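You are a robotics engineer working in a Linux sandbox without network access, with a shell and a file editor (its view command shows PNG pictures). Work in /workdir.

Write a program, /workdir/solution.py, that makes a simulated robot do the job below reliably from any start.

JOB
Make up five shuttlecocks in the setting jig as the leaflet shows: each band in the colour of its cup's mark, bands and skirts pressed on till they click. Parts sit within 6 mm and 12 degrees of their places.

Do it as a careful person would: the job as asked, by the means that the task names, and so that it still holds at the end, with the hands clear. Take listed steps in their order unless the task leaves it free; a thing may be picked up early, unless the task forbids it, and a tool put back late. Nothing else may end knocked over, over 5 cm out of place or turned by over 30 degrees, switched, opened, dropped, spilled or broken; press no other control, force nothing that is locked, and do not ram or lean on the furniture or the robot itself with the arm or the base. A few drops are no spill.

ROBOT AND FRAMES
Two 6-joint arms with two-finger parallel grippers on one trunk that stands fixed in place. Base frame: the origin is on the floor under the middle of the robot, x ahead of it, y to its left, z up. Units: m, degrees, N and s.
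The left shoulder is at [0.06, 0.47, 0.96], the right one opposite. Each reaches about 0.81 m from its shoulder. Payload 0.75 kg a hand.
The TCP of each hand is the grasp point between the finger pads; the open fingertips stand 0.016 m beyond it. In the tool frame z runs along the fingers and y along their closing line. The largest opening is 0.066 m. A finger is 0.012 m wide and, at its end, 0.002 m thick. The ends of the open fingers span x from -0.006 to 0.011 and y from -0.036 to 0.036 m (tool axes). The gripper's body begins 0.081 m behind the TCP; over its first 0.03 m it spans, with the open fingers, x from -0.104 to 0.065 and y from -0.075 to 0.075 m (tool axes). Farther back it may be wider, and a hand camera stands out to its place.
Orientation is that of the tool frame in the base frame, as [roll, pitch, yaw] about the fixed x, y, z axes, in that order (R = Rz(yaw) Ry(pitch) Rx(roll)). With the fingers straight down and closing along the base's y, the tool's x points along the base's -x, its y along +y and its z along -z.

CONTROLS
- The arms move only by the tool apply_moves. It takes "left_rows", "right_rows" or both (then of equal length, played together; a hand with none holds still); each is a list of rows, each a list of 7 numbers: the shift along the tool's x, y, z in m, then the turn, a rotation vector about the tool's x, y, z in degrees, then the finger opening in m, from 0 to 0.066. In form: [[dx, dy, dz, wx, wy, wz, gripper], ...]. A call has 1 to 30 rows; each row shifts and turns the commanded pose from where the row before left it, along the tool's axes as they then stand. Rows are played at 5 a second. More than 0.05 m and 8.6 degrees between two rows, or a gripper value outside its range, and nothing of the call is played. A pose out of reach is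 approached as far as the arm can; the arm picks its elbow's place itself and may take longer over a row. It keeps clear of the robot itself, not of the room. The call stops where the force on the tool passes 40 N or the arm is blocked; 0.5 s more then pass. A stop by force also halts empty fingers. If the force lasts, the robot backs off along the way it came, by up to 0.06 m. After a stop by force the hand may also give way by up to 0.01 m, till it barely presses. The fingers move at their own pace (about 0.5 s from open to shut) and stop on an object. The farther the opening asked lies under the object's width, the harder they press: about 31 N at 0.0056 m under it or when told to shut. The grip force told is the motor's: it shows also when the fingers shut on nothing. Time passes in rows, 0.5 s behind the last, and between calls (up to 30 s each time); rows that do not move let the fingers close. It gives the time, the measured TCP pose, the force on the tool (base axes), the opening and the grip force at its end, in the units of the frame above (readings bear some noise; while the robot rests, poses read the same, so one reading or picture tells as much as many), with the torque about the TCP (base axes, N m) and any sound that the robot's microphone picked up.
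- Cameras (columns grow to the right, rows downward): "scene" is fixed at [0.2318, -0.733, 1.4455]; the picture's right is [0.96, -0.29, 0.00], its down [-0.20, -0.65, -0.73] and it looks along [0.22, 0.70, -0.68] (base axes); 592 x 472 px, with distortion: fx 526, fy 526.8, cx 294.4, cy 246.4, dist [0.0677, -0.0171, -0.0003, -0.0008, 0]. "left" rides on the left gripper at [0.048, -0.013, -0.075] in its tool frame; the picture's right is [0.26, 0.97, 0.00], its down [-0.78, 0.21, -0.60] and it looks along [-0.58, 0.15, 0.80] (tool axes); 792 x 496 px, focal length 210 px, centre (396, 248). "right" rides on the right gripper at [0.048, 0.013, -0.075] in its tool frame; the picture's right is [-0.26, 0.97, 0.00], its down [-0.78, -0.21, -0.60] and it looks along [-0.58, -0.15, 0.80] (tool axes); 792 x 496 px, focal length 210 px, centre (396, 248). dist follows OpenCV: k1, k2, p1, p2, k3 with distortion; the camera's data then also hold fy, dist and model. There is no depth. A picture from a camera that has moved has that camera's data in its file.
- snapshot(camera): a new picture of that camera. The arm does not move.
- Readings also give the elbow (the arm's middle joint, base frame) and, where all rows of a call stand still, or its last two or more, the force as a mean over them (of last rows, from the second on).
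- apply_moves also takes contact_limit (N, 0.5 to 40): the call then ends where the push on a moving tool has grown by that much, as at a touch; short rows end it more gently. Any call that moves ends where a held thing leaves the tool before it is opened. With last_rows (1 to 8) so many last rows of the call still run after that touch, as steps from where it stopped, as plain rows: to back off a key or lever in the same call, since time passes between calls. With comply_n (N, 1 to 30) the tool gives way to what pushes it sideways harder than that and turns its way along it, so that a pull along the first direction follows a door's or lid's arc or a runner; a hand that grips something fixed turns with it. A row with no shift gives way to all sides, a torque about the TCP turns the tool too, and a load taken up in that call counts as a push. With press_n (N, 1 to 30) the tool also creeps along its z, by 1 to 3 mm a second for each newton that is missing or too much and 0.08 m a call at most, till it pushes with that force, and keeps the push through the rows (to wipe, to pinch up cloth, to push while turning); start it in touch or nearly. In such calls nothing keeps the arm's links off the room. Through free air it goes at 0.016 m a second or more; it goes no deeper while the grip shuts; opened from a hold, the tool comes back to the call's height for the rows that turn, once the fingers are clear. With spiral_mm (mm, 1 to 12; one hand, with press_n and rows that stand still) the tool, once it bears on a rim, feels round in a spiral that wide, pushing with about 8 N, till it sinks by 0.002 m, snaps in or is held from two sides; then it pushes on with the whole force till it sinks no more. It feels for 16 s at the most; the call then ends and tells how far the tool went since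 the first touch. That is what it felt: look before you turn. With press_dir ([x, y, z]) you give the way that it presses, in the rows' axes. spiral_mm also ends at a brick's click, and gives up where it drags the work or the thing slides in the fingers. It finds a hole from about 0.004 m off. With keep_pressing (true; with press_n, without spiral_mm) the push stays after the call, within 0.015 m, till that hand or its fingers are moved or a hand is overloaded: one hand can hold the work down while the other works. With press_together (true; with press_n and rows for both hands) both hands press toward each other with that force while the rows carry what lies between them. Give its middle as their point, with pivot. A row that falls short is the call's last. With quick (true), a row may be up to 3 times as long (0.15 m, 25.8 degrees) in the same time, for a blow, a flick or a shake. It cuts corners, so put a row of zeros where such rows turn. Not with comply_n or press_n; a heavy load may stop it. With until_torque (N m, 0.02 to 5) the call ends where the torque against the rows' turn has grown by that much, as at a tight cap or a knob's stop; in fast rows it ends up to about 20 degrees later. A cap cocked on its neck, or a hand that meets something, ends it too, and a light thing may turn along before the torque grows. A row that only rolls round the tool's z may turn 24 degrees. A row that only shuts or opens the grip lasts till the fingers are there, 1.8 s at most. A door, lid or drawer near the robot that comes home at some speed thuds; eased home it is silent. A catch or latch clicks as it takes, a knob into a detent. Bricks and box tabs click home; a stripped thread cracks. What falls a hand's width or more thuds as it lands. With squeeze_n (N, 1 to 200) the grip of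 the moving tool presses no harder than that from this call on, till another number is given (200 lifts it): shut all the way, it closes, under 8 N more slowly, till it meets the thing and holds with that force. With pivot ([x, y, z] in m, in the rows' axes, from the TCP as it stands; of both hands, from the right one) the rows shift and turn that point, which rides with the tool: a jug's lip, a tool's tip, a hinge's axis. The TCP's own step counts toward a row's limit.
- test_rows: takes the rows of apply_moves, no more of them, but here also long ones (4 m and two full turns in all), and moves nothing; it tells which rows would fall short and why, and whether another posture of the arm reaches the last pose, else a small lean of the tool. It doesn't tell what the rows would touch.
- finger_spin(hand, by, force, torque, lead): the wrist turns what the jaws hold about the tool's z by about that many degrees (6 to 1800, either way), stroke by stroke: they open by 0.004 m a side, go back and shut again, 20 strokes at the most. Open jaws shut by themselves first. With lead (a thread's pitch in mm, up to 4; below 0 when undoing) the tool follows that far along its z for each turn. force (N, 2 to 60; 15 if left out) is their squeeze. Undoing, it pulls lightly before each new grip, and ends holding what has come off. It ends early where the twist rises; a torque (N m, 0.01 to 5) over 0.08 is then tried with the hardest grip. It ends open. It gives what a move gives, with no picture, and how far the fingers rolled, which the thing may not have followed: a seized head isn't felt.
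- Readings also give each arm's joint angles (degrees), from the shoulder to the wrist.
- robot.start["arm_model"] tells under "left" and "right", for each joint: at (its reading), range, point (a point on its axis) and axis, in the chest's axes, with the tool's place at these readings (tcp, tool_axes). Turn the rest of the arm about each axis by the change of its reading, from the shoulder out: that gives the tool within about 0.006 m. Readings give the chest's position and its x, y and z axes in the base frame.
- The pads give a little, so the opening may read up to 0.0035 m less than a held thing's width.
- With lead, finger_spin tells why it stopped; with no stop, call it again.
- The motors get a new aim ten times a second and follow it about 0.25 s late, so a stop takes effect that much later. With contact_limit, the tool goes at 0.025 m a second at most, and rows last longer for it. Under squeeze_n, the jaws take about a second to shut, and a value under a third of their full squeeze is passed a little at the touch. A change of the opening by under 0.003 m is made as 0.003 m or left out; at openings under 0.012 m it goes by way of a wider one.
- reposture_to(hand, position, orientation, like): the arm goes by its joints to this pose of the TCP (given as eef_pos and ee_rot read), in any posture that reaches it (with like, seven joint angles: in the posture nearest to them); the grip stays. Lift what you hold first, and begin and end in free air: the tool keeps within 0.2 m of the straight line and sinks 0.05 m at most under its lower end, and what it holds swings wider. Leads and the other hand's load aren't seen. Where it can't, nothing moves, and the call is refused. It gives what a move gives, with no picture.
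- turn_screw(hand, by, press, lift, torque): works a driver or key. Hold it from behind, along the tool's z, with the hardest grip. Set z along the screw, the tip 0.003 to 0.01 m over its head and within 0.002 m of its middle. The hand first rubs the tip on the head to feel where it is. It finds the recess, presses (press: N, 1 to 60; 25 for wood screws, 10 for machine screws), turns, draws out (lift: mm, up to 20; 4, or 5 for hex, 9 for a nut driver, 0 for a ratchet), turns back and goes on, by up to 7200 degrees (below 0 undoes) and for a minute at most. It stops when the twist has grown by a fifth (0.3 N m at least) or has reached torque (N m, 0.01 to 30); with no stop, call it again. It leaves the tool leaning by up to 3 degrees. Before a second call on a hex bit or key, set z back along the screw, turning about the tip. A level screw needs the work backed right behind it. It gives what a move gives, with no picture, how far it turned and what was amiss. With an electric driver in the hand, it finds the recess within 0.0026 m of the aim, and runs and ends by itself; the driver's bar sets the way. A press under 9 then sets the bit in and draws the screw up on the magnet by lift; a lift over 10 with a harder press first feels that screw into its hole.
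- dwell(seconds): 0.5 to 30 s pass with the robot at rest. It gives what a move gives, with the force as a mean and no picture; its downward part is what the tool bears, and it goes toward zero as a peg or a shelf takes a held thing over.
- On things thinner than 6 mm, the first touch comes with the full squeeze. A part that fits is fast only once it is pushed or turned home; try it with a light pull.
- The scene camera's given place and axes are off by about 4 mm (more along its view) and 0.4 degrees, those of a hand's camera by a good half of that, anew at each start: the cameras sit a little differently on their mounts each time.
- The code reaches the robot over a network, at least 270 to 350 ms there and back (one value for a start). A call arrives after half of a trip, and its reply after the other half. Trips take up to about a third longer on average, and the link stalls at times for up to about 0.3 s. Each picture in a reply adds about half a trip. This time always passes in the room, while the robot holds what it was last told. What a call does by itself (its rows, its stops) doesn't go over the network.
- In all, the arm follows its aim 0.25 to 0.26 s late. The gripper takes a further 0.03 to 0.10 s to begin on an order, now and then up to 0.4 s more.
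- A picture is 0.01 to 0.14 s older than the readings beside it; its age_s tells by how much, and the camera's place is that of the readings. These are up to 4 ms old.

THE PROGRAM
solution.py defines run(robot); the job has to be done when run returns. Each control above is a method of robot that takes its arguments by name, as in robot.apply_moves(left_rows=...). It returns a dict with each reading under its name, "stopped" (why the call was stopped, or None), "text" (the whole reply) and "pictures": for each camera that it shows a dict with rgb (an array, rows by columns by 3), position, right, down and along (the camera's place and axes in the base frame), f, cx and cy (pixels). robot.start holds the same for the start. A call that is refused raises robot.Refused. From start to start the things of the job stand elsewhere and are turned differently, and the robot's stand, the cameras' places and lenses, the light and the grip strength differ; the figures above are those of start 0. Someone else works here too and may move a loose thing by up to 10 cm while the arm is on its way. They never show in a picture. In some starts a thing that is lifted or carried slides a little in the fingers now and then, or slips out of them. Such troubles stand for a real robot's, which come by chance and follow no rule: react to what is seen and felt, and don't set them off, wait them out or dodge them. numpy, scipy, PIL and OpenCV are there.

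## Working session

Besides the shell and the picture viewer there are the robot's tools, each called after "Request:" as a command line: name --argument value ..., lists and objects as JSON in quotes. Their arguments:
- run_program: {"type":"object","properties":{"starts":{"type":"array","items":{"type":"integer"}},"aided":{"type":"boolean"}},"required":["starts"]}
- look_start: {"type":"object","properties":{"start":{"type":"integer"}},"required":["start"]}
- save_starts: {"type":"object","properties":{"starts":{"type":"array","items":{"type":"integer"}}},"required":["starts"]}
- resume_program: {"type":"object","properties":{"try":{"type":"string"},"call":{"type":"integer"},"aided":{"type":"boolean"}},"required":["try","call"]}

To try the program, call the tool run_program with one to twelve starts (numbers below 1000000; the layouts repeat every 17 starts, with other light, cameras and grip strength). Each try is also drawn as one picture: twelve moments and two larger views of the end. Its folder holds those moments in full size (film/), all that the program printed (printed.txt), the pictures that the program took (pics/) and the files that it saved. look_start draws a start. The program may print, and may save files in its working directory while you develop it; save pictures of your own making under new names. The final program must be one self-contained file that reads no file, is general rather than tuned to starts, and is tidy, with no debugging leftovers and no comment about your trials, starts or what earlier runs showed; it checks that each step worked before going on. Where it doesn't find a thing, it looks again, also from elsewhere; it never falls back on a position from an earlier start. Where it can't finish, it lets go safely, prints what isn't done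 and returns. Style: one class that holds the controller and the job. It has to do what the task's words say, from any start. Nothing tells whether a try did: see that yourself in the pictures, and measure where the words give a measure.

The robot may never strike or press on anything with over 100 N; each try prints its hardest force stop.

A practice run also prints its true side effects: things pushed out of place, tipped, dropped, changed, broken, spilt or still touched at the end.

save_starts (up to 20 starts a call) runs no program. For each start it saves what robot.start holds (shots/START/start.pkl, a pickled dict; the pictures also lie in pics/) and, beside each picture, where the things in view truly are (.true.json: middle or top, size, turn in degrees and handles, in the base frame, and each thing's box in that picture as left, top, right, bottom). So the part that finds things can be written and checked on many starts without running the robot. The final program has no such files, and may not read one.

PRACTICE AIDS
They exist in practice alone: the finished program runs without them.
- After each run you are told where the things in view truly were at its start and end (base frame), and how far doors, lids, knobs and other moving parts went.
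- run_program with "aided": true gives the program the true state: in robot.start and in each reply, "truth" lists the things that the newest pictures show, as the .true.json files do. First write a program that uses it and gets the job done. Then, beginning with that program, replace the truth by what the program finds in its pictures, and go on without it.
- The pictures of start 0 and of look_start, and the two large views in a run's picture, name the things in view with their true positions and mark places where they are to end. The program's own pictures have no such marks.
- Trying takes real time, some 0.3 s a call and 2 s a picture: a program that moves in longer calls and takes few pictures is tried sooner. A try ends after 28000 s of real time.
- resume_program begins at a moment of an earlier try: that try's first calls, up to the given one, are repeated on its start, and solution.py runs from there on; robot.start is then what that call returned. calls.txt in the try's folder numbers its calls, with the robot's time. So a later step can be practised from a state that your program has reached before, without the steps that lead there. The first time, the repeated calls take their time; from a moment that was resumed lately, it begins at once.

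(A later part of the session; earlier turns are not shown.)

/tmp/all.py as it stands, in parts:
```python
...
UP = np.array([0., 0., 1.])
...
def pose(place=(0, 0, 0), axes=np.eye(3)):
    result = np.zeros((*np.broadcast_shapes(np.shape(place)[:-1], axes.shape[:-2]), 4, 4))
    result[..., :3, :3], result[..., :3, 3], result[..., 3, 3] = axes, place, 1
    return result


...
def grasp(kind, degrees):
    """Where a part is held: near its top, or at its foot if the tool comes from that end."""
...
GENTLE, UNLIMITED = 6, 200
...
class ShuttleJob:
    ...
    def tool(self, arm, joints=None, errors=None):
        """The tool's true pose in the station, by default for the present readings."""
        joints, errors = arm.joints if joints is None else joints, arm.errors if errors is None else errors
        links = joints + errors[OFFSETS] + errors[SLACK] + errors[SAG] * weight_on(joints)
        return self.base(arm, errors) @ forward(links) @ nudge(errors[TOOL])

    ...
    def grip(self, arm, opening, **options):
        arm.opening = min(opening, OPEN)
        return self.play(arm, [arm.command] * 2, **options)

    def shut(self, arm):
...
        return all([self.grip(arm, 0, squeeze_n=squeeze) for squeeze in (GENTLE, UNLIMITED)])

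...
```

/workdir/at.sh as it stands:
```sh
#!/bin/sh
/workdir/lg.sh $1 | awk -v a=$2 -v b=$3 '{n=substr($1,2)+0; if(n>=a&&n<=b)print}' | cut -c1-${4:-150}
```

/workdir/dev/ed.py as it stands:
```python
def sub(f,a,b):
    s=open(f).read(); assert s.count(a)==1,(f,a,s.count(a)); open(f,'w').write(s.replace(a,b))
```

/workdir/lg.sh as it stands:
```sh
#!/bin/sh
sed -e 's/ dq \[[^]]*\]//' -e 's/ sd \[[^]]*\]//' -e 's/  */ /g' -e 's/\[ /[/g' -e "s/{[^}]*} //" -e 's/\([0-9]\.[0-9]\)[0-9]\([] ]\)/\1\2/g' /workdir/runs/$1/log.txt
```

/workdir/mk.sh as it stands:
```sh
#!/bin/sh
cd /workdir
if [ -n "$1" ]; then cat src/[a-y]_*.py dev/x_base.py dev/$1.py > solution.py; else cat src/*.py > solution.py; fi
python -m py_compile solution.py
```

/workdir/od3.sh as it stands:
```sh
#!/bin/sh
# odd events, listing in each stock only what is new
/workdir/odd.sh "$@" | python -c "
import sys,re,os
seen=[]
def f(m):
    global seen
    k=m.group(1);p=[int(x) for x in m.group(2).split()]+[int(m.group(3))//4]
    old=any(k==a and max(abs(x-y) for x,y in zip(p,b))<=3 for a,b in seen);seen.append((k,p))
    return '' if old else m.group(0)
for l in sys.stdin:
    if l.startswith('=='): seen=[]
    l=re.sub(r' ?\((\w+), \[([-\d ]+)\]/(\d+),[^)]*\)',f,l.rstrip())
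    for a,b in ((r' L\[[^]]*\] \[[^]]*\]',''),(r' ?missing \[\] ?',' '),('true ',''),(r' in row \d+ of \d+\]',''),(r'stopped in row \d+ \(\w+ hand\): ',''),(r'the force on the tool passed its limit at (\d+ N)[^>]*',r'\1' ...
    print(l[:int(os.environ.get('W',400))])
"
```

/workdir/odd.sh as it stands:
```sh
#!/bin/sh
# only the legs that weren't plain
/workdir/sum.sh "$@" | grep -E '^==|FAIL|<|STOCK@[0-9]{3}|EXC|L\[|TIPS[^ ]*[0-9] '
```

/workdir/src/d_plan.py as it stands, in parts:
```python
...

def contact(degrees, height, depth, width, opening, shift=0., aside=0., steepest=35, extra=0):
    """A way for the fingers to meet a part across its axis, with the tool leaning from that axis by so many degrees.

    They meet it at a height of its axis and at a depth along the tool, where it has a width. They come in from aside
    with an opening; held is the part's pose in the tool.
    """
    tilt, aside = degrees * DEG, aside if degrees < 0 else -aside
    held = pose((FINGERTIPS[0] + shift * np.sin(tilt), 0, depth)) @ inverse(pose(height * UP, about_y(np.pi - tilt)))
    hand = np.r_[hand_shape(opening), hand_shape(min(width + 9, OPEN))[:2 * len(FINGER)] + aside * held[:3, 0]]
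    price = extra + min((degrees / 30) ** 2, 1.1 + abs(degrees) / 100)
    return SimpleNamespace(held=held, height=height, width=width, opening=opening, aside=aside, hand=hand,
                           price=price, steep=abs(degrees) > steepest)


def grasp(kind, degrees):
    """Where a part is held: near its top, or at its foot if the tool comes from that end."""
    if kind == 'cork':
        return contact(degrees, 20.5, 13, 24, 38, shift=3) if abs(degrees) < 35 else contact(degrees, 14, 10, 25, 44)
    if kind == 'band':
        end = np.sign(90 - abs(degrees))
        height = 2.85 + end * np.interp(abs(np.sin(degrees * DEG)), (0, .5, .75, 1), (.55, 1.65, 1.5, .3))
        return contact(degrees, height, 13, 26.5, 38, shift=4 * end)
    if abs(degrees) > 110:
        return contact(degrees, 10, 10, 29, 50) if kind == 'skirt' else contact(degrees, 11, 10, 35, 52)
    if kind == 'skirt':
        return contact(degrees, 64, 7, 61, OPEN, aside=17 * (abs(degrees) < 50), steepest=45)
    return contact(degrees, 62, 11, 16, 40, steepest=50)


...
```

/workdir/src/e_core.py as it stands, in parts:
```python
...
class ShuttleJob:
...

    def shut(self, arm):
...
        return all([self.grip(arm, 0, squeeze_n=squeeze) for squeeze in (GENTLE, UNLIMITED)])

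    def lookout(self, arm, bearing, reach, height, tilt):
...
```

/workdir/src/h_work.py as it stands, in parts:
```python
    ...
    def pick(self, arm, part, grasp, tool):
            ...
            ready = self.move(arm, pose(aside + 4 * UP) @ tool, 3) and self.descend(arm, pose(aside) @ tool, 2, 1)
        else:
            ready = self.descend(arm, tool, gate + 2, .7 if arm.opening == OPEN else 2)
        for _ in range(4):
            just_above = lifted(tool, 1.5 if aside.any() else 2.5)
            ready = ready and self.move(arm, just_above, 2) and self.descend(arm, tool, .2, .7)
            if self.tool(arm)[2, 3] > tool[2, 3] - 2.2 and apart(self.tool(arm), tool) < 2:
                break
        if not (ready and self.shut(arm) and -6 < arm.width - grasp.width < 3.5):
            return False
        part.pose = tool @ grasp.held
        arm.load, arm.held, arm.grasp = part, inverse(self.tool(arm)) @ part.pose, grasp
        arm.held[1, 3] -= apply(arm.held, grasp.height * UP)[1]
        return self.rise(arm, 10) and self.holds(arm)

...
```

View /workdir/pics/a.png

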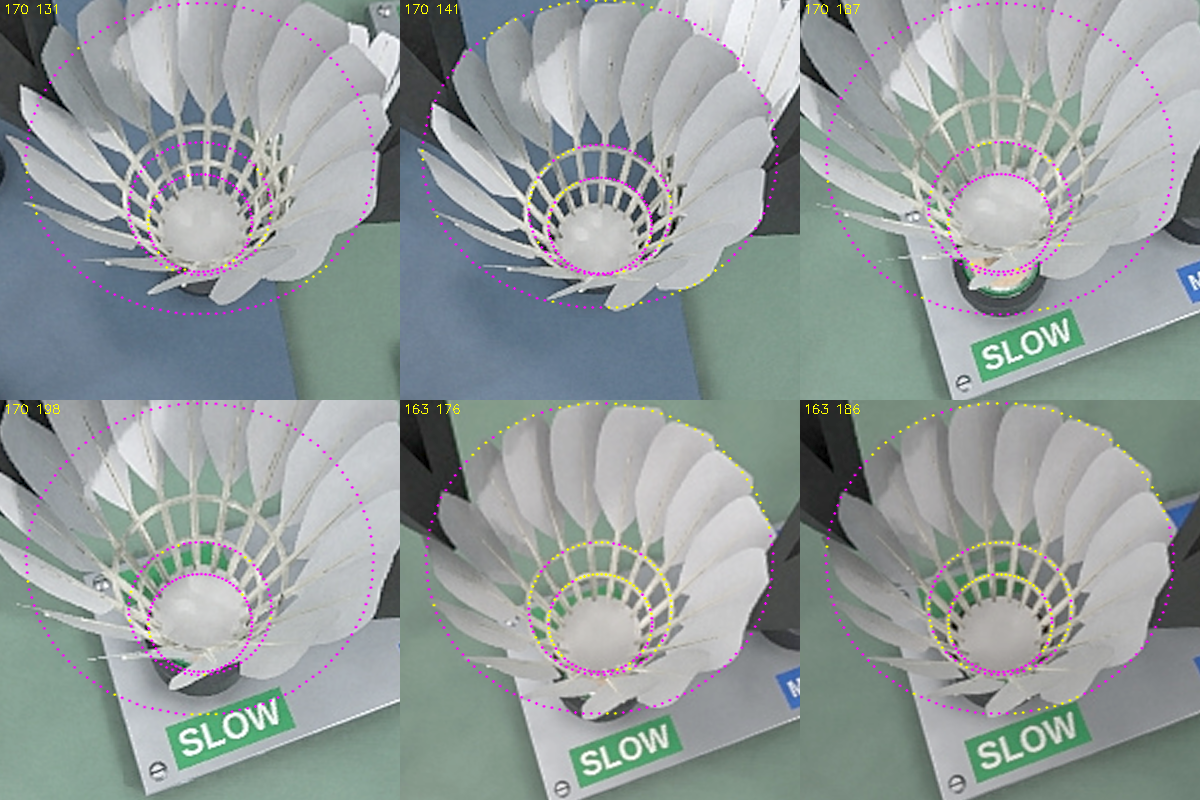

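```bash
cd /workdir && cat > dev/j4.py <<'E'
import re,glob,sys,numpy as np
rows=[]
for f in sorted(glob.glob('/workdir/runs/0[23]*/log.txt')):
    if f.split('/')[3][:3]<'021': continue
    kind=None;first=False
    for l in open(f):
        l=re.sub(r'\s+',' ',l).replace('[ ','[').replace(' ]',']')
        m=re.match(r'\[(\d+)\] (.*)',l)
        if not m: continue
        n,t=m.groups()
        if t.startswith('PICK ') and 'FAILED' not in t: arm,kind=t.split()[1:3]; g=int(re.search(r'grasp (-?\d+)',t).group(1)); first=True; tilt=int(re.search(r'\]/(\d+)',t).group(1))
        elif t.startswith('grip') and t.split()[2]=='0': w0=float(t.split()[4])
        elif t.startswith('LOAD') and first and kind=='skirt':
            first=False; a,b=[np.array(x.split(),float) for x in re.findall(r'\[(.*?)\]',t)[:2]]; w=float(re.search(r' w ([\d.]+)',t).group(1)); q=float(re.search(r' q ([\d.]+)',t).group(1))
            if w>30 and tilt==0: rows.append((w,w0,a[2],q,g,f.split('/')[3]))
R=np.array([r[:5] for r in rows])
for lo in range(56,64):
    r=R[(R[:,0]>=lo)&(R[:,0]<lo+1)]
    if len(r): print(lo,len(r),np.percentile(r[:,2],[0,25,50,75,100]).round(1),'q',np.percentile(r[:,3],[0,10,50]).round(2))
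for run in sorted({r[5] for r in rows}):
    r=[x[2] for x in rows if x[5]==run]
    if max(r)>4: print(run[:3]+run[9:],np.round(r).astype(int).tolist(),end='; ')
E
python dev/j4.py
```

```text
56 1 [7.9 7.9 7.9 7.9 7.9] q [0.22 0.22 0.22]
58 7 [4.5 6.4 8.5 9.  9.2] q [0.41 0.42 0.44]
59 19 [0.8 3.2 4.5 5.1 8.4] q [0.33 0.41 0.49]
60 36 [0.1 0.9 1.4 4.1 7. ] q [0.31 0.38 0.46]
61 75 [-5.1  0.4  0.8  1.4  4.6] q [0.21 0.34 0.47]
62 40 [-1.4  0.1  0.4  0.8  1.9] q [0.25 0.31 0.48]
63 1 [0.8 0.8 0.8 0.8 0.8] q [0.55 0.55 0.55]
02117 [4, 1, 1, 1, 0, 0, 5]; 02118 [2, 1, 6, 3, 2, 0, 0]; 02122 [2, 0, 4, 0, 2, 2, 1, -1]; 02124 [0, 5, 0, 1, 1, 1]; 02130 [0, 0, 0, 0, 0, 4]; 02275 [6]; 024102 [0, 7, 2, 4, 1, 1]; 024103 [4, 7, 1, 6, 0, 7, 3]; 024109 [2, 1, 0, 5, 0, 1, 2]; 024111 [9, 1, 5, 1, 0, 1, 3]; 028120 [4]; 029126 [1, 5, 0, 5, 0, 0]; 029130 [8, 1]; 029137 [9]; 030141 [6]; 030146 [5, 5]; 031150 [7, 2, 5]; 031153 [9, 0, 1, 1, 3, 4, 0, 5]; 031162 [7, 3, 1, 2, 6, 2]; 032170 [8, 8]; 
```

```bash
cd /workdir/dev && export OMP_NUM_THREADS=1 && python - <<'E'
from ed import sub
A,B,C,D,E,F,G,H=['../src/'+n+'.py' for n in 'a_geom b_model c_vision d_plan e_core f_find g_route h_work'.split()]
sub(E,'''    def shut(self, arm):
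        """Shuts the fingers slowly, and squeezes fully only once they have met the part."""
        return all([self.grip(arm, 0, squeeze_n=squeeze) for squeeze in (GENTLE, UNLIMITED)])
''','''    def shut(self, arm, kind):
        """Shuts the fingers. They meet a cork or a band gently at first, as it may be unable to give way."""
        if kind in ('cork', 'band'):
            return all([self.grip(arm, 0, squeeze_n=squeeze) for squeeze in (GENTLE, UNLIMITED)])
        return self.grip(arm, 0)
''')
sub(H,"self.shut(arm) and","self.shut(arm, part.kind) and")
sub(H,"""        part.pose = tool @ grasp.held
""","""        part.pose = tool @ grasp.held @ pose(grasp.ride * max(grasp.width - arm.width, 0) * UP)
""")
sub(D,"shift=0., aside=0., steepest=35, extra=0):","shift=0., aside=0., ride=0., steepest=35, extra=0):")
sub(D,"""    with an opening; held is the part's pose in the tool.
""","""    with an opening; held is the part's pose in the tool. A tapered part rides up by so much for each mm that the
    fingers shut beyond that width.
""")
sub(D,"""                           price=price, steep=""","""                           ride=ride, price=price, steep=""")
sub(D,"aside=17 * (abs(degrees) < 50), steepest=45)","aside=17 * (abs(degrees) < 50), ride=4, steepest=45)")
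E
cd ..; ./mk.sh x6
```

```text
(no output)
```

Request:
run_program --starts '[164,166,169,187,173,176,177,175]'

```text
start 164: the program ran to its end; ended at 2225 s after 906 calls; force stops 0; side effects: none; picture: runs/033_start164/film.png
truly, at the start (base frame, m): blank cork middle [0.385, 0.216, 0.757], turned -90.0 degrees; setting cone middle [0.699, -0.345, 0.775], turned 23.0 degrees; blank cork middle [0.385, 0.168, 0.757], turned -90.0 degrees; setting cone middle [0.452, -0.296, 0.775], turned 135.0 degrees; blank cork middle [0.385, 0.12, 0.757], turned -90.0 degrees; setting cone middle [0.554, -0.229, 0.775], turned -142.0 degrees; blank cork middle [0.385, 0.072, 0.757], turned -90.0 degrees; setting cone middle [0.709, -0.42, 0.775], turned -35.0 degrees; blank cork middle [0.385, 0.024, 0.757], turned -90.0 degrees; setting cone middle [0.568, -0.316, 0.775], turned -35.0 degrees; green speed band middle [0.385, -0.17, 0.759], turned 90.0 degrees; glued skirt middle [0.45, 0.308, 0.781], turned 90.0 degrees; blue speed band middle [0.385, -0.074, 0.759], turned 90.0 degrees; glued skirt middle [0.54, 0.308, 0.781], turned 90.0 degrees; red speed band middle [0.385, -0.266, 0.759], turned 90.0 degrees; glued skirt middle [0.405, 0.392, 0.781], turned 90.0 degrees
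truly, at the end (base frame, m): setting cone middle [0.515, 0.02, 0.817], turned 60.0 degrees; setting cone middle [0.515, 0.104, 0.816], turned 149.0 degrees; setting cone middle [0.516, 0.188, 0.816], turned -95.0 degrees; setting cone middle [0.515, -0.148, 0.816], turned -13.0 degrees; setting cone middle [0.515, -0.064, 0.817], turned -12.0 degrees; green speed band middle [0.515, -0.148, 0.768], turned 78.0 degrees; glued skirt middle [0.515, -0.064, 0.799], turned -32.0 degrees; blue speed band middle [0.515, 0.104, 0.768], turned -178.0 degrees; glued skirt middle [0.515, 0.104, 0.799], turned 37.0 degrees; red speed band middle [0.515, 0.02, 0.768], turned 38.0 degrees; glued skirt middle [0.515, 0.188, 0.799], turned 63.0 degrees; blue speed band middle [0.515, -0.064, 0.768], turned 95.0 degrees; glued skirt middle [0.515, 0.02, 0.799], turned 54.0 degrees; green speed band middle [0.515, 0.188, 0.768], turned 127.0 degrees; glued skirt middle [0.515, -0.148, 0.799], turned 40.0 degrees; used frame middle [0.436, -0.563, 0.757], turned 70.0 degrees
All five shuttlecocks are made up.
calls 906 clock 2225.1 cpu 92 real 2376 MB 356

start 166: the program ran to its end; ended at 2565 s after 1021 calls; force stops 1, the hardest at 40 N; side effects: none; picture: runs/033_start166/film.png
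truly, at the start (base frame, m): blank cork middle [0.434, 0.279, 0.763], turned 32.0 degrees; setting cone middle [0.675, -0.302, 0.775], turned 64.0 degrees; blank cork middle [0.435, 0.218, 0.757], turned -90.0 degrees; setting cone middle [0.68, -0.107, 0.775], turned -76.0 degrees; blank cork middle [0.435, 0.17, 0.757], turned -90.0 degrees; setting cone middle [0.563, -0.18, 0.775], turned -37.0 degrees; blank cork middle [0.435, 0.122, 0.757], turned -90.0 degrees; setting cone middle [0.505, -0.069, 0.775], turned -140.0 degrees; blank cork middle [0.435, 0.074, 0.757], turned -90.0 degrees; setting cone middle [0.553, -0.309, 0.775], turned -8.0 degrees; green speed band middle [0.435, -0.12, 0.759], turned 90.0 degrees; glued skirt middle [0.5, 0.358, 0.781], turned 90.0 degrees; blue speed band middle [0.435, -0.024, 0.759], turned 90.0 degrees; glued skirt middle [0.59, 0.358, 0.781], turned 90.0 degrees; red speed band middle [0.435, -0.216, 0.759], turned 90.0 degrees; glued skirt middle [0.455, 0.442, 0.781], turned 90.0 degrees
truly, at the end (base frame, m): setting cone middle [0.565, -0.014, 0.817], turned 88.0 degrees; setting cone middle [0.565, 0.07, 0.816], turned -37.0 degrees; setting cone middle [0.565, 0.154, 0.816], turned 0.0 degrees; setting cone middle [0.566, 0.238, 0.817], turned -105.0 degrees; setting cone middle [0.565, -0.098, 0.817], turned 16.0 degrees; green speed band middle [0.565, -0.098, 0.768], turned 81.0 degrees; glued skirt middle [0.565, 0.154, 0.799], turned 38.0 degrees; glued skirt middle [0.565, 0.07, 0.799], turned 61.0 degrees; red speed band middle [0.565, 0.07, 0.768], turned 100.0 degrees; glued skirt middle [0.566, 0.238, 0.799], turned 66.0 degrees; blue speed band middle [0.565, -0.014, 0.768], turned 126.0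 degrees; glued skirt middle [0.565, -0.014, 0.799], turned 88.0 degrees; green speed band middle [0.565, 0.238, 0.768], turned 141.0 degrees; glued skirt middle [0.565, -0.098, 0.799], turned 19.0 degrees; used frame middle [0.486, -0.513, 0.757], turned 70.0 degrees; used cork middle [0.477, -0.538, 0.753], turned 70.0 degrees
All five shuttlecocks are made up.
calls 1021 clock 2564.6 cpu 155 real 2668 MB 355

start 169: the program ran to its end; ended at 2966 s after 1175 calls; force stops 0; side effects: none; picture: runs/033_start169/film.png
truly, at the start (base frame, m): blank cork middle [0.437, 0.279, 0.763], turned -173.0 degrees; setting cone middle [0.583, -0.367, 0.775], turned -59.0 degrees; blank cork middle [0.435, 0.218, 0.757], turned -90.0 degrees; setting cone middle [0.489, -0.016, 0.775], turned 92.0 degrees; blank cork middle [0.435, 0.17, 0.757], turned -90.0 degrees; setting cone middle [0.665, -0.076, 0.775], turned -167.0 degrees; blank cork middle [0.435, 0.122, 0.757], turned -90.0 degrees; setting cone middle [0.688, -0.367, 0.775], turned -131.0 degrees; blank cork middle [0.435, 0.074, 0.757], turned -90.0 degrees; setting cone middle [0.587, -0.23, 0.775], turned -128.0 degrees; green speed band middle [0.435, -0.12, 0.759], turned 90.0 degrees; glued skirt middle [0.5, 0.358, 0.781], turned 90.0 degrees; blue speed band middle [0.435, -0.024, 0.759], turned 90.0 degrees; glued skirt middle [0.59, 0.358, 0.781], turned 90.0 degrees; red speed band middle [0.435, -0.216, 0.759], turned 90.0 degrees; glued skirt middle [0.455, 0.442, 0.781], turned 90.0 degrees
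truly, at the end (base frame, m): setting cone middle [0.565, -0.098, 0.816], turned -35.0 degrees; setting cone middle [0.565, 0.238, 0.816], turned 118.0 degrees; setting cone middle [0.565, 0.07, 0.816], turned -35.0 degrees; setting cone middle [0.565, -0.014, 0.817], turned -95.0 degrees; setting cone middle [0.565, 0.154, 0.816], turned -103.0 degrees; green speed band middle [0.565, -0.098, 0.768], turned 82.0 degrees; glued skirt middle [0.565, 0.154, 0.799], turned 40.0 degrees; blue speed band middle [0.565, 0.154, 0.768], turned 173.0 degrees; glued skirt middle [0.565, 0.07, 0.799], turned 63.0 degrees; red speed band middle [0.565, 0.07, 0.768], turned 88.0 degrees; glued skirt middle [0.565, 0.238, 0.799], turned 66.0 degrees; blue speed band middle [0.565, -0.014, 0.768], turned 27.0 degrees; glued skirt middle [0.565, -0.014, 0.799], turned 96.0 degrees; green speed band middle [0.565, 0.238, 0.768], turned 124.0 degrees; glued skirt middle [0.565, -0.098, 0.799], turned 63.0 degrees; used frame middle [0.486, -0.513, 0.757], turned 70.0 degrees
All five shuttlecocks are made up.
calls 1175 clock 2965.5 cpu 140 real 3111 MB 359

start 187: the program ran to its end; ended at 2650 s after 1028 calls; force stops 1, the hardest at 40 N; side effects: none; picture: runs/033_start187/film.png
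truly, at the start (base frame, m): blank cork middle [0.385, 0.216, 0.757], turned -90.0 degrees; setting cone middle [0.596, -0.178, 0.775], turned 155.0 degrees; blank cork middle [0.385, 0.168, 0.757], turned -90.0 degrees; setting cone middle [0.568, -0.29, 0.775], turned -10.0 degrees; blank cork middle [0.385, 0.12, 0.757], turned -90.0 degrees; setting cone middle [0.45, -0.42, 0.775], turned -102.0 degrees; blank cork middle [0.385, 0.072, 0.757], turned -90.0 degrees; setting cone middle [0.446, -0.029, 0.775], turned -48.0 degrees; blank cork middle [0.385, 0.024, 0.757], turned -90.0 degrees; setting cone middle [0.497, -0.321, 0.775], turned -50.0 degrees; green speed band middle [0.385, -0.17, 0.759], turned 90.0 degrees; glued skirt middle [0.478, 0.265, 0.76], turned 47.0 degrees; blue speed band middle [0.385, -0.074, 0.759], turned 90.0 degrees; glued skirt middle [0.54, 0.308, 0.781], turned 90.0 degrees; red speed band middle [0.385, -0.266, 0.759], turned 90.0 degrees; glued skirt middle [0.405, 0.392, 0.781], turned 90.0 degrees
truly, at the end (base frame, m): setting cone middle [0.515, 0.104, 0.816], turned 5.0 degrees; setting cone middle [0.515, -0.148, 0.816], turned 164.0 degrees; setting cone middle [0.516, 0.187, 0.816], turned -36.0 degrees; setting cone middle [0.515, -0.064, 0.816], turned -27.0 degrees; glued skirt middle [0.515, 0.104, 0.799], turned 59.0 degrees; glued skirt middle [0.516, 0.187, 0.799], turned 62.0 degrees; glued skirt middle [0.515, -0.064, 0.799], turned 145.0 degrees; green speed band middle [0.515, 0.188, 0.768], turned 102.0 degrees; glued skirt middle [0.515, -0.148, 0.799], turned 37.0 degrees; used frame middle [0.436, -0.563, 0.757], turned 70.0 degrees; used cork middle [0.427, -0.588, 0.753], turned 70.0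 degrees; used cork middle [0.545, -0.518, 0.753], turned -55.0 degrees; used frame middle [0.56, -0.539, 0.757], turned -55.0 degrees; red tape gun middle [0.514, 0.584, 0.769], turned 10.0 degrees; used cork middle [0.402, -0.667, 0.753], turned -70.0 degrees; used frame middle [0.411, -0.692, 0.757], turned -70.0 degrees
All five shuttlecocks are made up.
calls 1028 clock 2649.8 cpu 115 real 2715 MB 355

start 173: the program ran to its end; ended at 2497 s after 970 calls; force stops 0; side effects: none; picture: runs/033_start173/film.png
truly, at the start (base frame, m): blank cork middle [0.435, 0.266, 0.757], turned -90.0 degrees; setting cone middle [0.669, 0.176, 0.775], turned 62.0 degrees; blank cork middle [0.435, 0.218, 0.757], turned -90.0 degrees; setting cone middle [0.377, -0.277, 0.775], turned 101.0 degrees; blank cork middle [0.435, 0.17, 0.757], turned -90.0 degrees; setting cone middle [0.663, -0.051, 0.775], turned 115.0 degrees; blank cork middle [0.435, 0.122, 0.757], turned -90.0 degrees; setting cone middle [0.692, -0.276, 0.775], turned 158.0 degrees; blank cork middle [0.435, 0.074, 0.757], turned -90.0 degrees; setting cone middle [0.45, -0.324, 0.775], turned -146.0 degrees; green speed band middle [0.435, -0.12, 0.759], turned 90.0 degrees; glued skirt middle [0.5, 0.358, 0.781], turned 90.0 degrees; blue speed band middle [0.435, -0.024, 0.759], turned 90.0 degrees; glued skirt middle [0.59, 0.358, 0.781], turned 90.0 degrees; red speed band middle [0.435, -0.216, 0.759], turned 90.0 degrees; glued skirt middle [0.455, 0.442, 0.781], turned 90.0 degrees
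truly, at the end (base frame, m): setting cone middle [0.565, 0.238, 0.816], turned 59.0 degrees; setting cone middle [0.565, -0.098, 0.816], turned 113.0 degrees; setting cone middle [0.565, 0.154, 0.816], turned 80.0 degrees; setting cone middle [0.566, 0.07, 0.817], turned -129.0 degrees; setting cone middle [0.565, -0.014, 0.816], turned -71.0 degrees; glued skirt middle [0.565, 0.154, 0.799], turned 43.0 degrees; glued skirt middle [0.565, 0.07, 0.799], turned 64.0 degrees; glued skirt middle [0.565, 0.238, 0.799], turned 66.0 degrees; glued skirt middle [0.565, -0.014, 0.799], turned 86.0 degrees; green speed band middle [0.565, 0.238, 0.768], turned 126.0 degrees; glued skirt middle [0.565, -0.098, 0.799], turned 60.0 degrees; used frame middle [0.486, -0.513, 0.757], turned 70.0 degrees; used cork middle [0.477, -0.538, 0.753], turned 70.0 degrees; used cork middle [0.595, -0.468, 0.753], turned -55.0 degrees; used cork middle [0.452, -0.617, 0.753], turned -70.0 degrees; used frame middle [0.61, -0.489, 0.757], turned -55.0 degrees
All five shuttlecocks are made up.
calls 970 clock 2497.2 cpu 94 real 2637 MB 354

start 176: the program ran to its end; ended at 2364 s after 961 calls; force stops 1, the hardest at 43 N; side effects: none; picture: runs/033_start176/film.png
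truly, at the start (base frame, m): blank cork middle [0.335, 0.116, 0.757], turned -90.0 degrees; setting cone middle [0.281, -0.227, 0.775], turned -133.0 degrees; blank cork middle [0.335, 0.068, 0.757], turned -90.0 degrees; setting cone middle [0.552, -0.266, 0.775], turned -66.0 degrees; blank cork middle [0.335, 0.02, 0.757], turned -90.0 degrees; setting cone middle [0.42, -0.323, 0.775], turned -157.0 degrees; blank cork middle [0.335, -0.028, 0.757], turned -90.0 degrees; setting cone middle [0.57, -0.087, 0.775], turned 148.0 degrees; blank cork middle [0.335, -0.076, 0.757], turned -90.0 degrees; setting cone middle [0.331, -0.504, 0.775], turned 104.0 degrees; green speed band middle [0.335, -0.27, 0.759], turned 90.0 degrees; glued skirt middle [0.4, 0.208, 0.781], turned 90.0 degrees; blue speed band middle [0.335, -0.174, 0.759], turned 90.0 degrees; glued skirt middle [0.49, 0.208, 0.781], turned 90.0 degrees; red speed band middle [0.335, -0.366, 0.759], turned 90.0 degrees; glued skirt middle [0.355, 0.292, 0.781], turned 90.0 degrees
truly, at the end (base frame, m): setting cone middle [0.465, -0.08, 0.816], turned -145.0 degrees; setting cone middle [0.465, 0.005, 0.816], turned -18.0 degrees; setting cone middle [0.465, -0.164, 0.816], turned -144.0 degrees; setting cone middle [0.466, 0.089, 0.817], turned 155.0 degrees; setting cone middle [0.465, -0.248, 0.816], turned 140.0 degrees; green speed band middle [0.465, -0.248, 0.768], turned 78.0 degrees; glued skirt middle [0.465, 0.004, 0.799], turned 50.0 degrees; blue speed band middle [0.465, 0.004, 0.768], turned 94.0 degrees; glued skirt middle [0.465, -0.08, 0.799], turned 43.0 degrees; red speed band middle [0.465, -0.08, 0.768], turned 113.0 degrees; glued skirt middle [0.465, 0.089, 0.799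], turned 83.0 degrees; blue speed band middle [0.465, -0.164, 0.768], turned 103.0 degrees; glued skirt middle [0.465, -0.164, 0.799], turned -2.0 degrees; green speed band middle [0.465, 0.088, 0.768], turned 77.0 degrees; glued skirt middle [0.465, -0.248, 0.799], turned -3.0 degrees; red tape gun middle [0.464, 0.484, 0.769], turned 10.0 degrees
All five shuttlecocks are made up.
calls 961 clock 2363.8 cpu 133 real 2508 MB 356

start 177: the program ran to its end; ended at 2567 s after 1023 calls; force stops 0; side effects: none; picture: runs/033_start177/film.png
truly, at the start (base frame, m): blank cork middle [0.435, 0.266, 0.757], turned -90.0 degrees; setting cone middle [0.376, 0.033, 0.775], turned -13.0 degrees; blank cork middle [0.435, 0.218, 0.757], turned -90.0 degrees; setting cone middle [0.598, -0.274, 0.775], turned -154.0 degrees; blank cork middle [0.435, 0.17, 0.757], turned -90.0 degrees; setting cone middle [0.695, -0.171, 0.775], turned -97.0 degrees; blank cork middle [0.435, 0.122, 0.757], turned -90.0 degrees; setting cone middle [0.606, -0.173, 0.775], turned -11.0 degrees; blank cork middle [0.435, 0.074, 0.759], turned -177.0 degrees; setting cone middle [0.51, -0.152, 0.775], turned 100.0 degrees; green speed band middle [0.435, -0.12, 0.759], turned 90.0 degrees; glued skirt middle [0.5, 0.358, 0.781], turned 90.0 degrees; blue speed band middle [0.435, -0.024, 0.759], turned 90.0 degrees; glued skirt middle [0.59, 0.358, 0.781], turned 90.0 degrees; red speed band middle [0.435, -0.216, 0.759], turned 90.0 degrees; glued skirt middle [0.455, 0.442, 0.781], turned 90.0 degrees
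truly, at the end (base frame, m): setting cone middle [0.566, 0.238, 0.817], turned 11.0 degrees; setting cone middle [0.565, -0.098, 0.817], turned -131.0 degrees; setting cone middle [0.565, 0.07, 0.817], turned -109.0 degrees; setting cone middle [0.565, -0.014, 0.817], turned -11.0 degrees; setting cone middle [0.566, 0.154, 0.817], turned 125.0 degrees; green speed band middle [0.565, -0.098, 0.768], turned 77.0 degrees; glued skirt middle [0.565, -0.098, 0.799], turned -22.0 degrees; glued skirt middle [0.565, 0.154, 0.799], turned 70.0 degrees; red speed band middle [0.565, 0.07, 0.768], turned 126.0 degrees; glued skirt middle [0.566, 0.238, 0.799], turned 66.0 degrees; blue speed band middle [0.565, -0.014, 0.768], turned 126.0 degrees; glued skirt middle [0.565, -0.014, 0.799], turned 139.0 degrees; green speed band middle [0.565, 0.238, 0.768], turned 126.0 degrees; glued skirt middle [0.565, 0.07, 0.799], turned 60.0 degrees; used frame middle [0.486, -0.513, 0.757], turned 70.0 degrees; used cork middle [0.477, -0.538, 0.753], turned 70.0 degrees
All five shuttlecocks are made up.
calls 1023 clock 2567.1 cpu 125 real 2766 MB 364

start 175: the program ran to its end; ended at 2199 s after 887 calls; force stops 0; side effects: none; picture: runs/033_start175/film.png
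truly, at the start (base frame, m): blank cork middle [0.335, 0.166, 0.757], turned -90.0 degrees; setting cone middle [0.594, -0.219, 0.775], turned -132.0 degrees; blank cork middle [0.335, 0.118, 0.757], turned -90.0 degrees; setting cone middle [0.589, -0.084, 0.775], turned -122.0 degrees; blank cork middle [0.335, 0.07, 0.757], turned -90.0 degrees; setting cone middle [0.458, -0.313, 0.775], turned 16.0 degrees; blank cork middle [0.335, 0.022, 0.757], turned -90.0 degrees; setting cone middle [0.629, -0.401, 0.775], turned -116.0 degrees; blank cork middle [0.335, -0.026, 0.757], turned -90.0 degrees; setting cone middle [0.496, -0.247, 0.775], turned -17.0 degrees; green speed band middle [0.335, -0.22, 0.759], turned 90.0 degrees; glued skirt middle [0.4, 0.258, 0.781], turned 90.0 degrees; blue speed band middle [0.335, -0.124, 0.759], turned 90.0 degrees; glued skirt middle [0.49, 0.258, 0.781], turned 90.0 degrees; red speed band middle [0.335, -0.316, 0.759], turned 90.0 degrees; glued skirt middle [0.355, 0.342, 0.781], turned 90.0 degrees
truly, at the end (base frame, m): setting cone middle [0.465, -0.03, 0.816], turned -107.0 degrees; setting cone middle [0.465, 0.055, 0.816], turned -109.0 degrees; setting cone middle [0.465, -0.114, 0.817], turned 40.0 degrees; setting cone middle [0.465, -0.198, 0.816], turned -92.0 degrees; setting cone middle [0.465, 0.138, 0.816], turned 45.0 degrees; green speed band middle [0.465, -0.198, 0.768], turned 75.0 degrees; glued skirt middle [0.465, 0.054, 0.799], turned 63.0 degrees; blue speed band middle [0.465, 0.054, 0.768], turned 177.0 degrees; glued skirt middle [0.465, -0.114, 0.799], turned 85.0 degrees; red speed band middle [0.465, -0.03, 0.768], turned 82.0 degrees; glued skirt middle [0.465, 0.138, 0.799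], turned 81.0 degrees; blue speed band middle [0.465, -0.114, 0.768], turned 99.0 degrees; glued skirt middle [0.465, -0.03, 0.799], turned 50.0 degrees; green speed band middle [0.465, 0.138, 0.768], turned 78.0 degrees; glued skirt middle [0.465, -0.198, 0.799], turned 36.0 degrees; red tape gun middle [0.464, 0.534, 0.769], turned 10.0 degrees
All five shuttlecocks are made up.
calls 887 clock 2199.2 cpu 95 real 2326 MB 357
```

```bash
cd /workdir && cp -r src old/src_033; for r in runs/033_*; do echo -n "$(grep -c 'heard: snap' $r/log.txt) "; done; echo; W=260 ./od3.sh $(ls runs | grep ^033); ls runs/033_start187/film | tr '\n' ' '
```

```text
10 10 10 10 10 10 10 10 
== 033_start164
210 L cork [0 168 6] g8 >1 q0.9 P8.6/3 q0.9 P-0.1/3 ok
351 L band blue [0 -74 16] g21 >1 q0.6 P5.1/3 q0.6 P-0.1/18! ok
== 033_start166
218 L cork [0 24 6] g21 <228 40 N> FAILED S@257 
350 R cork [0 24 6] g27 >4 q0.9 P7.5/3 q0.8 P-0.7/3 ok
745 L skirt [65 308 7] g8 >1 q0.5 SLID P1.7/3 q0.4 SLID q0.4 P0.4/3 q0.5 SLID ok TIPS1.2/12! L15 ok
890 R cone [245 -156 0] g48 FAILED S@920 
== 033_start169
317 L cork [0 72 6] g33 >3 q0.8 P8.3/3 q0.8 P-0.7/3 ok
558 R band green [0 -170 16] g21 >4 q0.7 P4.2/3 q0.7 P4.2/3 q0.7 P7.9/3 q0.7 SLID P-1.5/15! ok
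716 L skirt [110 392 7] g33 >3 q0.4 SLID P2.3/3 q0.4 SLID q0.4 SLID FAILED >[130 20 25] q0.4 P-0.3/3 q0.4 SLID ok S@803 (skirt, [130 20 25]/0)
803 L skirt [130 20 25] g40 >3 q0.3 SLID P4.0/3 q0.3 SLID q0.2 P-1.4/3 q0.3 SLID ok TIPS3.7/12! L41 ok
== 033_start173
701 L skirt [155 308 7] g21 >2 q0.5 SLID P4.2/3 q0.5 SLID q0.5 SLID P0.4/3 q0.5 SLID ok TIPS2.2/12! L21 ok
== 033_start175
== 033_start176
185 R cone [236 13 0] g33 FAILED S@215 
373 R band blue [0 -74 16] g15 >1 q0.6 <402 43 N> P0.6/27 ok TIPS1.6/15! R21 ok
== 033_start177
737 L skirt [155 308 7] g8 >1 q0.4 SLID P2.2/3 q0.4 SLID q0.4 SLID FAILED >[65 308 7] q0.5 SLID P-0.4/3 q0.5 SLID ok S@814 
== 033_start187
420 R band blue [0 -218 16] g8 >3 q0.6 <448 40 N> P-1.5/27 ok TIPS0.2/12! R15 ok
508 L skirt [200 392 7] g21 >[130 20 25] q0.5 SLID P5.2/3 q0.5 q0.5 P0.8/3 q0.6 SLID ok
909 R cone [65 -420 0] g8 >4 <919 the held thing left the tool]> FAILED S@953 (cone, [4 -446 20]/101)
00_0s.png 01_40s.png 02_163s.png 03_260s.png 04_409s.png 05_632s.png 06_967s.png 07_1197s.png 08_1472s.png 09_1813s.png 10_2374s.png 11_2650s.png 
```

View /workdir/runs/033_start187/film.png

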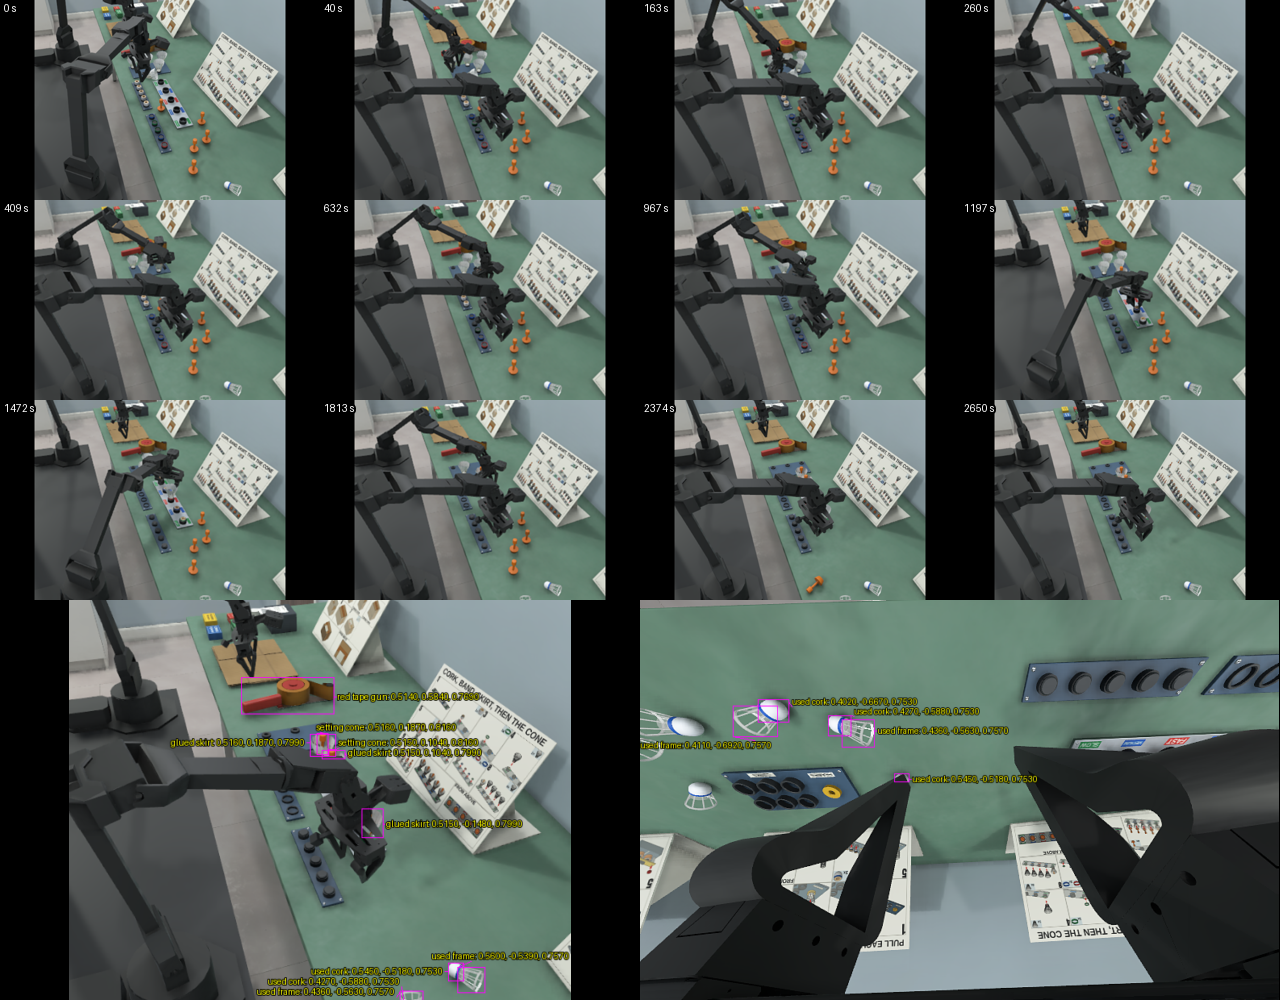

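```bash
cd /workdir && ./at.sh 033_start166 218 229 150 | grep -v look; ./at.sh 033_start166 890 896 150| grep -v look; ./at.sh 033_start176 185 191 150| grep -v look; ./at.sh 033_start169 726 745 130 | grep -v look;  ./at.sh 033_start177 746 768 130 | grep -v look; tail -12 runs/033_start187/log.txt | grep look | cut -c1-20
```

```text
[218] refine cork [130. 104. 8.4]/0 step [-0.3 0.5 -0.5] [1.8 0.4] q 0.77/175 
[218] PUT ok 
[218] PICK left cork [0. 24. 6.]/0 grasp 21 q [-46. 50. 79. -5. 29. 3.]
[219] go l at [0.2 25.5 106.1] err [0.2 1. 0.2] top 106 w 38.1
[220] refine cork [0. 24. 6.]/0 step [-0.3 0.4 -0.1] [1. 0.] q 0.97/143 
[221] go l at [-2.9 27.4 47.9] err [-3.5 0.3 -3.5] top 106 w 38.1
[222] refine cork [0. 24. 6.]/0 step [-0.2 0.3 -0.4] [0.6 -0.2] q 0.95/182 
[223] push 0 z 51.1 err [1.2 -0.6 1.4] F [-6. -1. -2.] w 38.1
[224] go l at [-0.9 25.8 42.2] err [-0.9 0.6 -0.3] top 51 w 38.1
[225] push 0 z 38.1 err [-1.1 -0.3 -2.1] F [-7. 0. 3.] w 38.1
[226] push 0 z 41.7 err [2. 0.2 2.2] F [8. 1. -6.] w 38.1
[227] push 0 z 39.5 err [0.2 -0.3 -0.7] F [4. 0. -2.] w 38.1
[228] TEXT STOP ['stopped in row 1 (left hand): the force on the tool passed its limit at 40 N (the readings are from after the stop); the commanded p
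[228] grip l 0 w 23.2 3.0 at [-2. 24.8 39.6]
[229] grip l 0 w 22.4 27.3 at [-2. 24.8 39.6]
[229] PICK FAILED
[890] refine cone [130. 104. 42.]/0 step [-0.1 -0.3 1.1] [0.5 -3.3] q 0.86/46 
[890] PUT ok 
[890] PICK right cone [245.8 -156.3 0. ]/0 grasp 48 q [24. 73. 37. 39. 30. -43.]
[891] go l at [-51.5 353.6 227.6] err [-0.2 -0.5 -0.1] top 228 w 28.1
[893] go r at [241.1 -161.7 106.2] err [-0.7 -0.5 1.6] top 228 w 40.2
[894] refine cone [245.8 -156.3 0. ]/0 step [0. 0. 0.] [0. 0.] q 0.00/155 
[894] PICK FAILED
[895] go r at [241.4 -161.4 125.9] err [0.1 -0.2 -1.1] top 127 w 40.2
[895] SURVEY
[896] go r at [-51.7 -453.5 229. ] err [-0.5 -0.4 0.6] top 229 w 40.2
[185] HOME L8 ok 
[185] PICK right cone [236. 13.7 0. ]/0 grasp 33 q [37. 60. 57. -3. 32. -1.]
[186] go l at [50.5 501. 231. ] err [0.6 0.7 -0.1] top 231 w 23.9
[188] go r at [233. 10.6 106.4] err [-0.6 -0.8 0.6] top 229 w 41.2
[189] refine cone [236. 13.7 0. ]/0 step [0. 0. 0.] [0. 0.] q 0.00/126 
[189] PICK FAILED
[190] go r at [233.7 10. 127.1] err [0.1 -0.1 -0.1] top 127 w 41.2
[190] SURVEY
[191] go r at [48.1 -300.4 231.7] err [0.2 0.1 1.1] top 231 w 41.2
[726] go l at [108.8 393.2 79.5] err [-0.3 0.2 -0.4] top 81 w 65.9
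[727] grip l 0 w 61.6 33.2 at [109.4 393.4 79.7]
[728] go l at [110.1 392.6 90.2] err [0.6 -0.9 0.5] top 90 w 61.6
[728] PUT 3 [130. -64. 25.6]/0 q [-43. 71. 29. -3. 45. 7.]
[730] go l at [128.8 -63.9 120.4] err [0.3 -0.9 2.5] top 178 w 61.6
[731] LOAD [-2. 0.1 2.9] [-0.5 -1.9] q 0.4 w 61.6 SLID 
[732] go l at [130.6 -63.8 105.5] err [-0.5 0.7 -0.1] top 120 w 61.6
[733] push 0 z 104.1 err [-0.5 0.9 1.1] F [-15. -1. 1.] w 61.6
[734] push 0 z 101.6 err [1. 0. 0.] F [-21. 0. 1.] w 61.6
[735] push 0 z 100.7 err [-0. -1.6 -0.6] F [27. 0. -3.] w 61.6
[736] push 0 z 102.5 err [1.4 -0.1 1.6] F [-9. -0. 3.] w 61.6
[737] push 0 z 95.5 err [-1.3 -0.2 -6.1] F [21. 0. -2.] w 61.6
[738] push 0 z 112.8 err [3.3 -0.3 12. ] F [14. 0. -2.] w 61.2
[739] push 0 z 109.3 err [-0.2 -0.7 -1. ] F [19. 1. -3.] w 61.2
[740] push 0 z 110.2 err [1.6 -0.5 2.2] F [-5. -0. 2.] w 61.2
[741] push 1 z 105.3 err [0.1 -0.2 -3.5] F [-4. 0. 1.] w 61.2
[742] push 0 z 100.8 err [-1. -0.7 -3.1] F [1. 0. -6.] w 61.2
[743] push 0 z 103.1 err [1.4 -0.8 3.7] F [23. -0. -2.] w 61.2
[744] push 1 z 99.1 err [-2. -0.7 -2.6] F [14. -0. 0.] w 61.2
[745] push 0 z 100.2 err [1.1 -0.6 2.5] F [-10. -1. 2.] w 61.2
[746] grip l 0 w 60.5 32.6 at [157.2 308. 79.7]
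[747] go l at [158.2 307.4 88.9] err [1.1 -0.4 -0.8] top 90 w 60.5
[747] PUT 1 [130. 104. 25.6]/0 q [-32. 65. 35. 1. 74. -32.]
[749] go l at [129.3 104.5 102.7] err [-2.8 -1.2 -12.7] top 224 w 60.5
[750] LOAD [-0.9 0.2 6.2] [-0.1 -0.5] q 0.4 w 60.5 SLID 
[751] go l at [133. 103.4 101.1] err [0.1 -0.4 0.8] top 103 w 59.5
[752] push 0 z 98.5 err [-0.3 0.2 -0.2] F [15. -1. 0.] w 59.5
[753] push 0 z 93.6 err [-1.7 -0.4 -2.7] F [-8. -0. 0.] w 59.5
[754] push 0 z 95.0 err [-1.1 -0.2 -0.6] F [-13. 0. 2.] w 59.5
[755] push 0 z 100.6 err [1.7 -0.5 5. ] F [-11. -0. -0.] w 59.5
[756] push 0 z 99.9 err [1. -0.2 1.8] F [-4. 0. -5.] w 59.5
[757] push 0 z 99.9 err [1. -0.1 2.5] F [0. 1. -4.] w 59.5
[758] push 0 z 99.0 err [0.7 -0.1 1.6] F [24. 1. -2.] w 59.5
[759] push 0 z 99.0 err [0.4 -0.2 1.4] F [24. -0. -3.] w 59.5
[760] push 1 z 97.7 err [-0.9 -0.2 0.1] F [23. -1. -2.] w 59.5
[761] push 1 z 95.9 err [0.2 0.1 -0.4] F [4. 0. 2.] w 59.5
[762] push 1 z 95.0 err [-0.1 -0.6 0.5] F [-1. -0. 2.] w 59.5
[763] push 1 z 95.0 err [-0.1 -0.6 1.4] F [-0. -1. 2.] w 59.5
[764] push 3 z 92.9 err [-0.2 -0.5 -0.7] F [6. 0. 6.] w 59.5
[765] push 3 z 91.9 err [-0.1 2. 0.4] F [-9. 0. 6.] w 59.2
[766] push 3 z 92.3 err [-1.1 0.4 1.8] F [6. -0. -2.] w 59.2
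[766] PRESS 16 calls above 2.2 push 3 click False w 59.2
[767] LOAD [-2.6 -0.5 3.3] [-4.8 -0.8] q 0.4 w 59.2 SLID 
[768] go l at [133. 104.8 100.3] err [0.5 0.2 0.6] top 100 w 59.2
[1020] look r cone p
[1024] look l cone p
[1026] look l cone p
```

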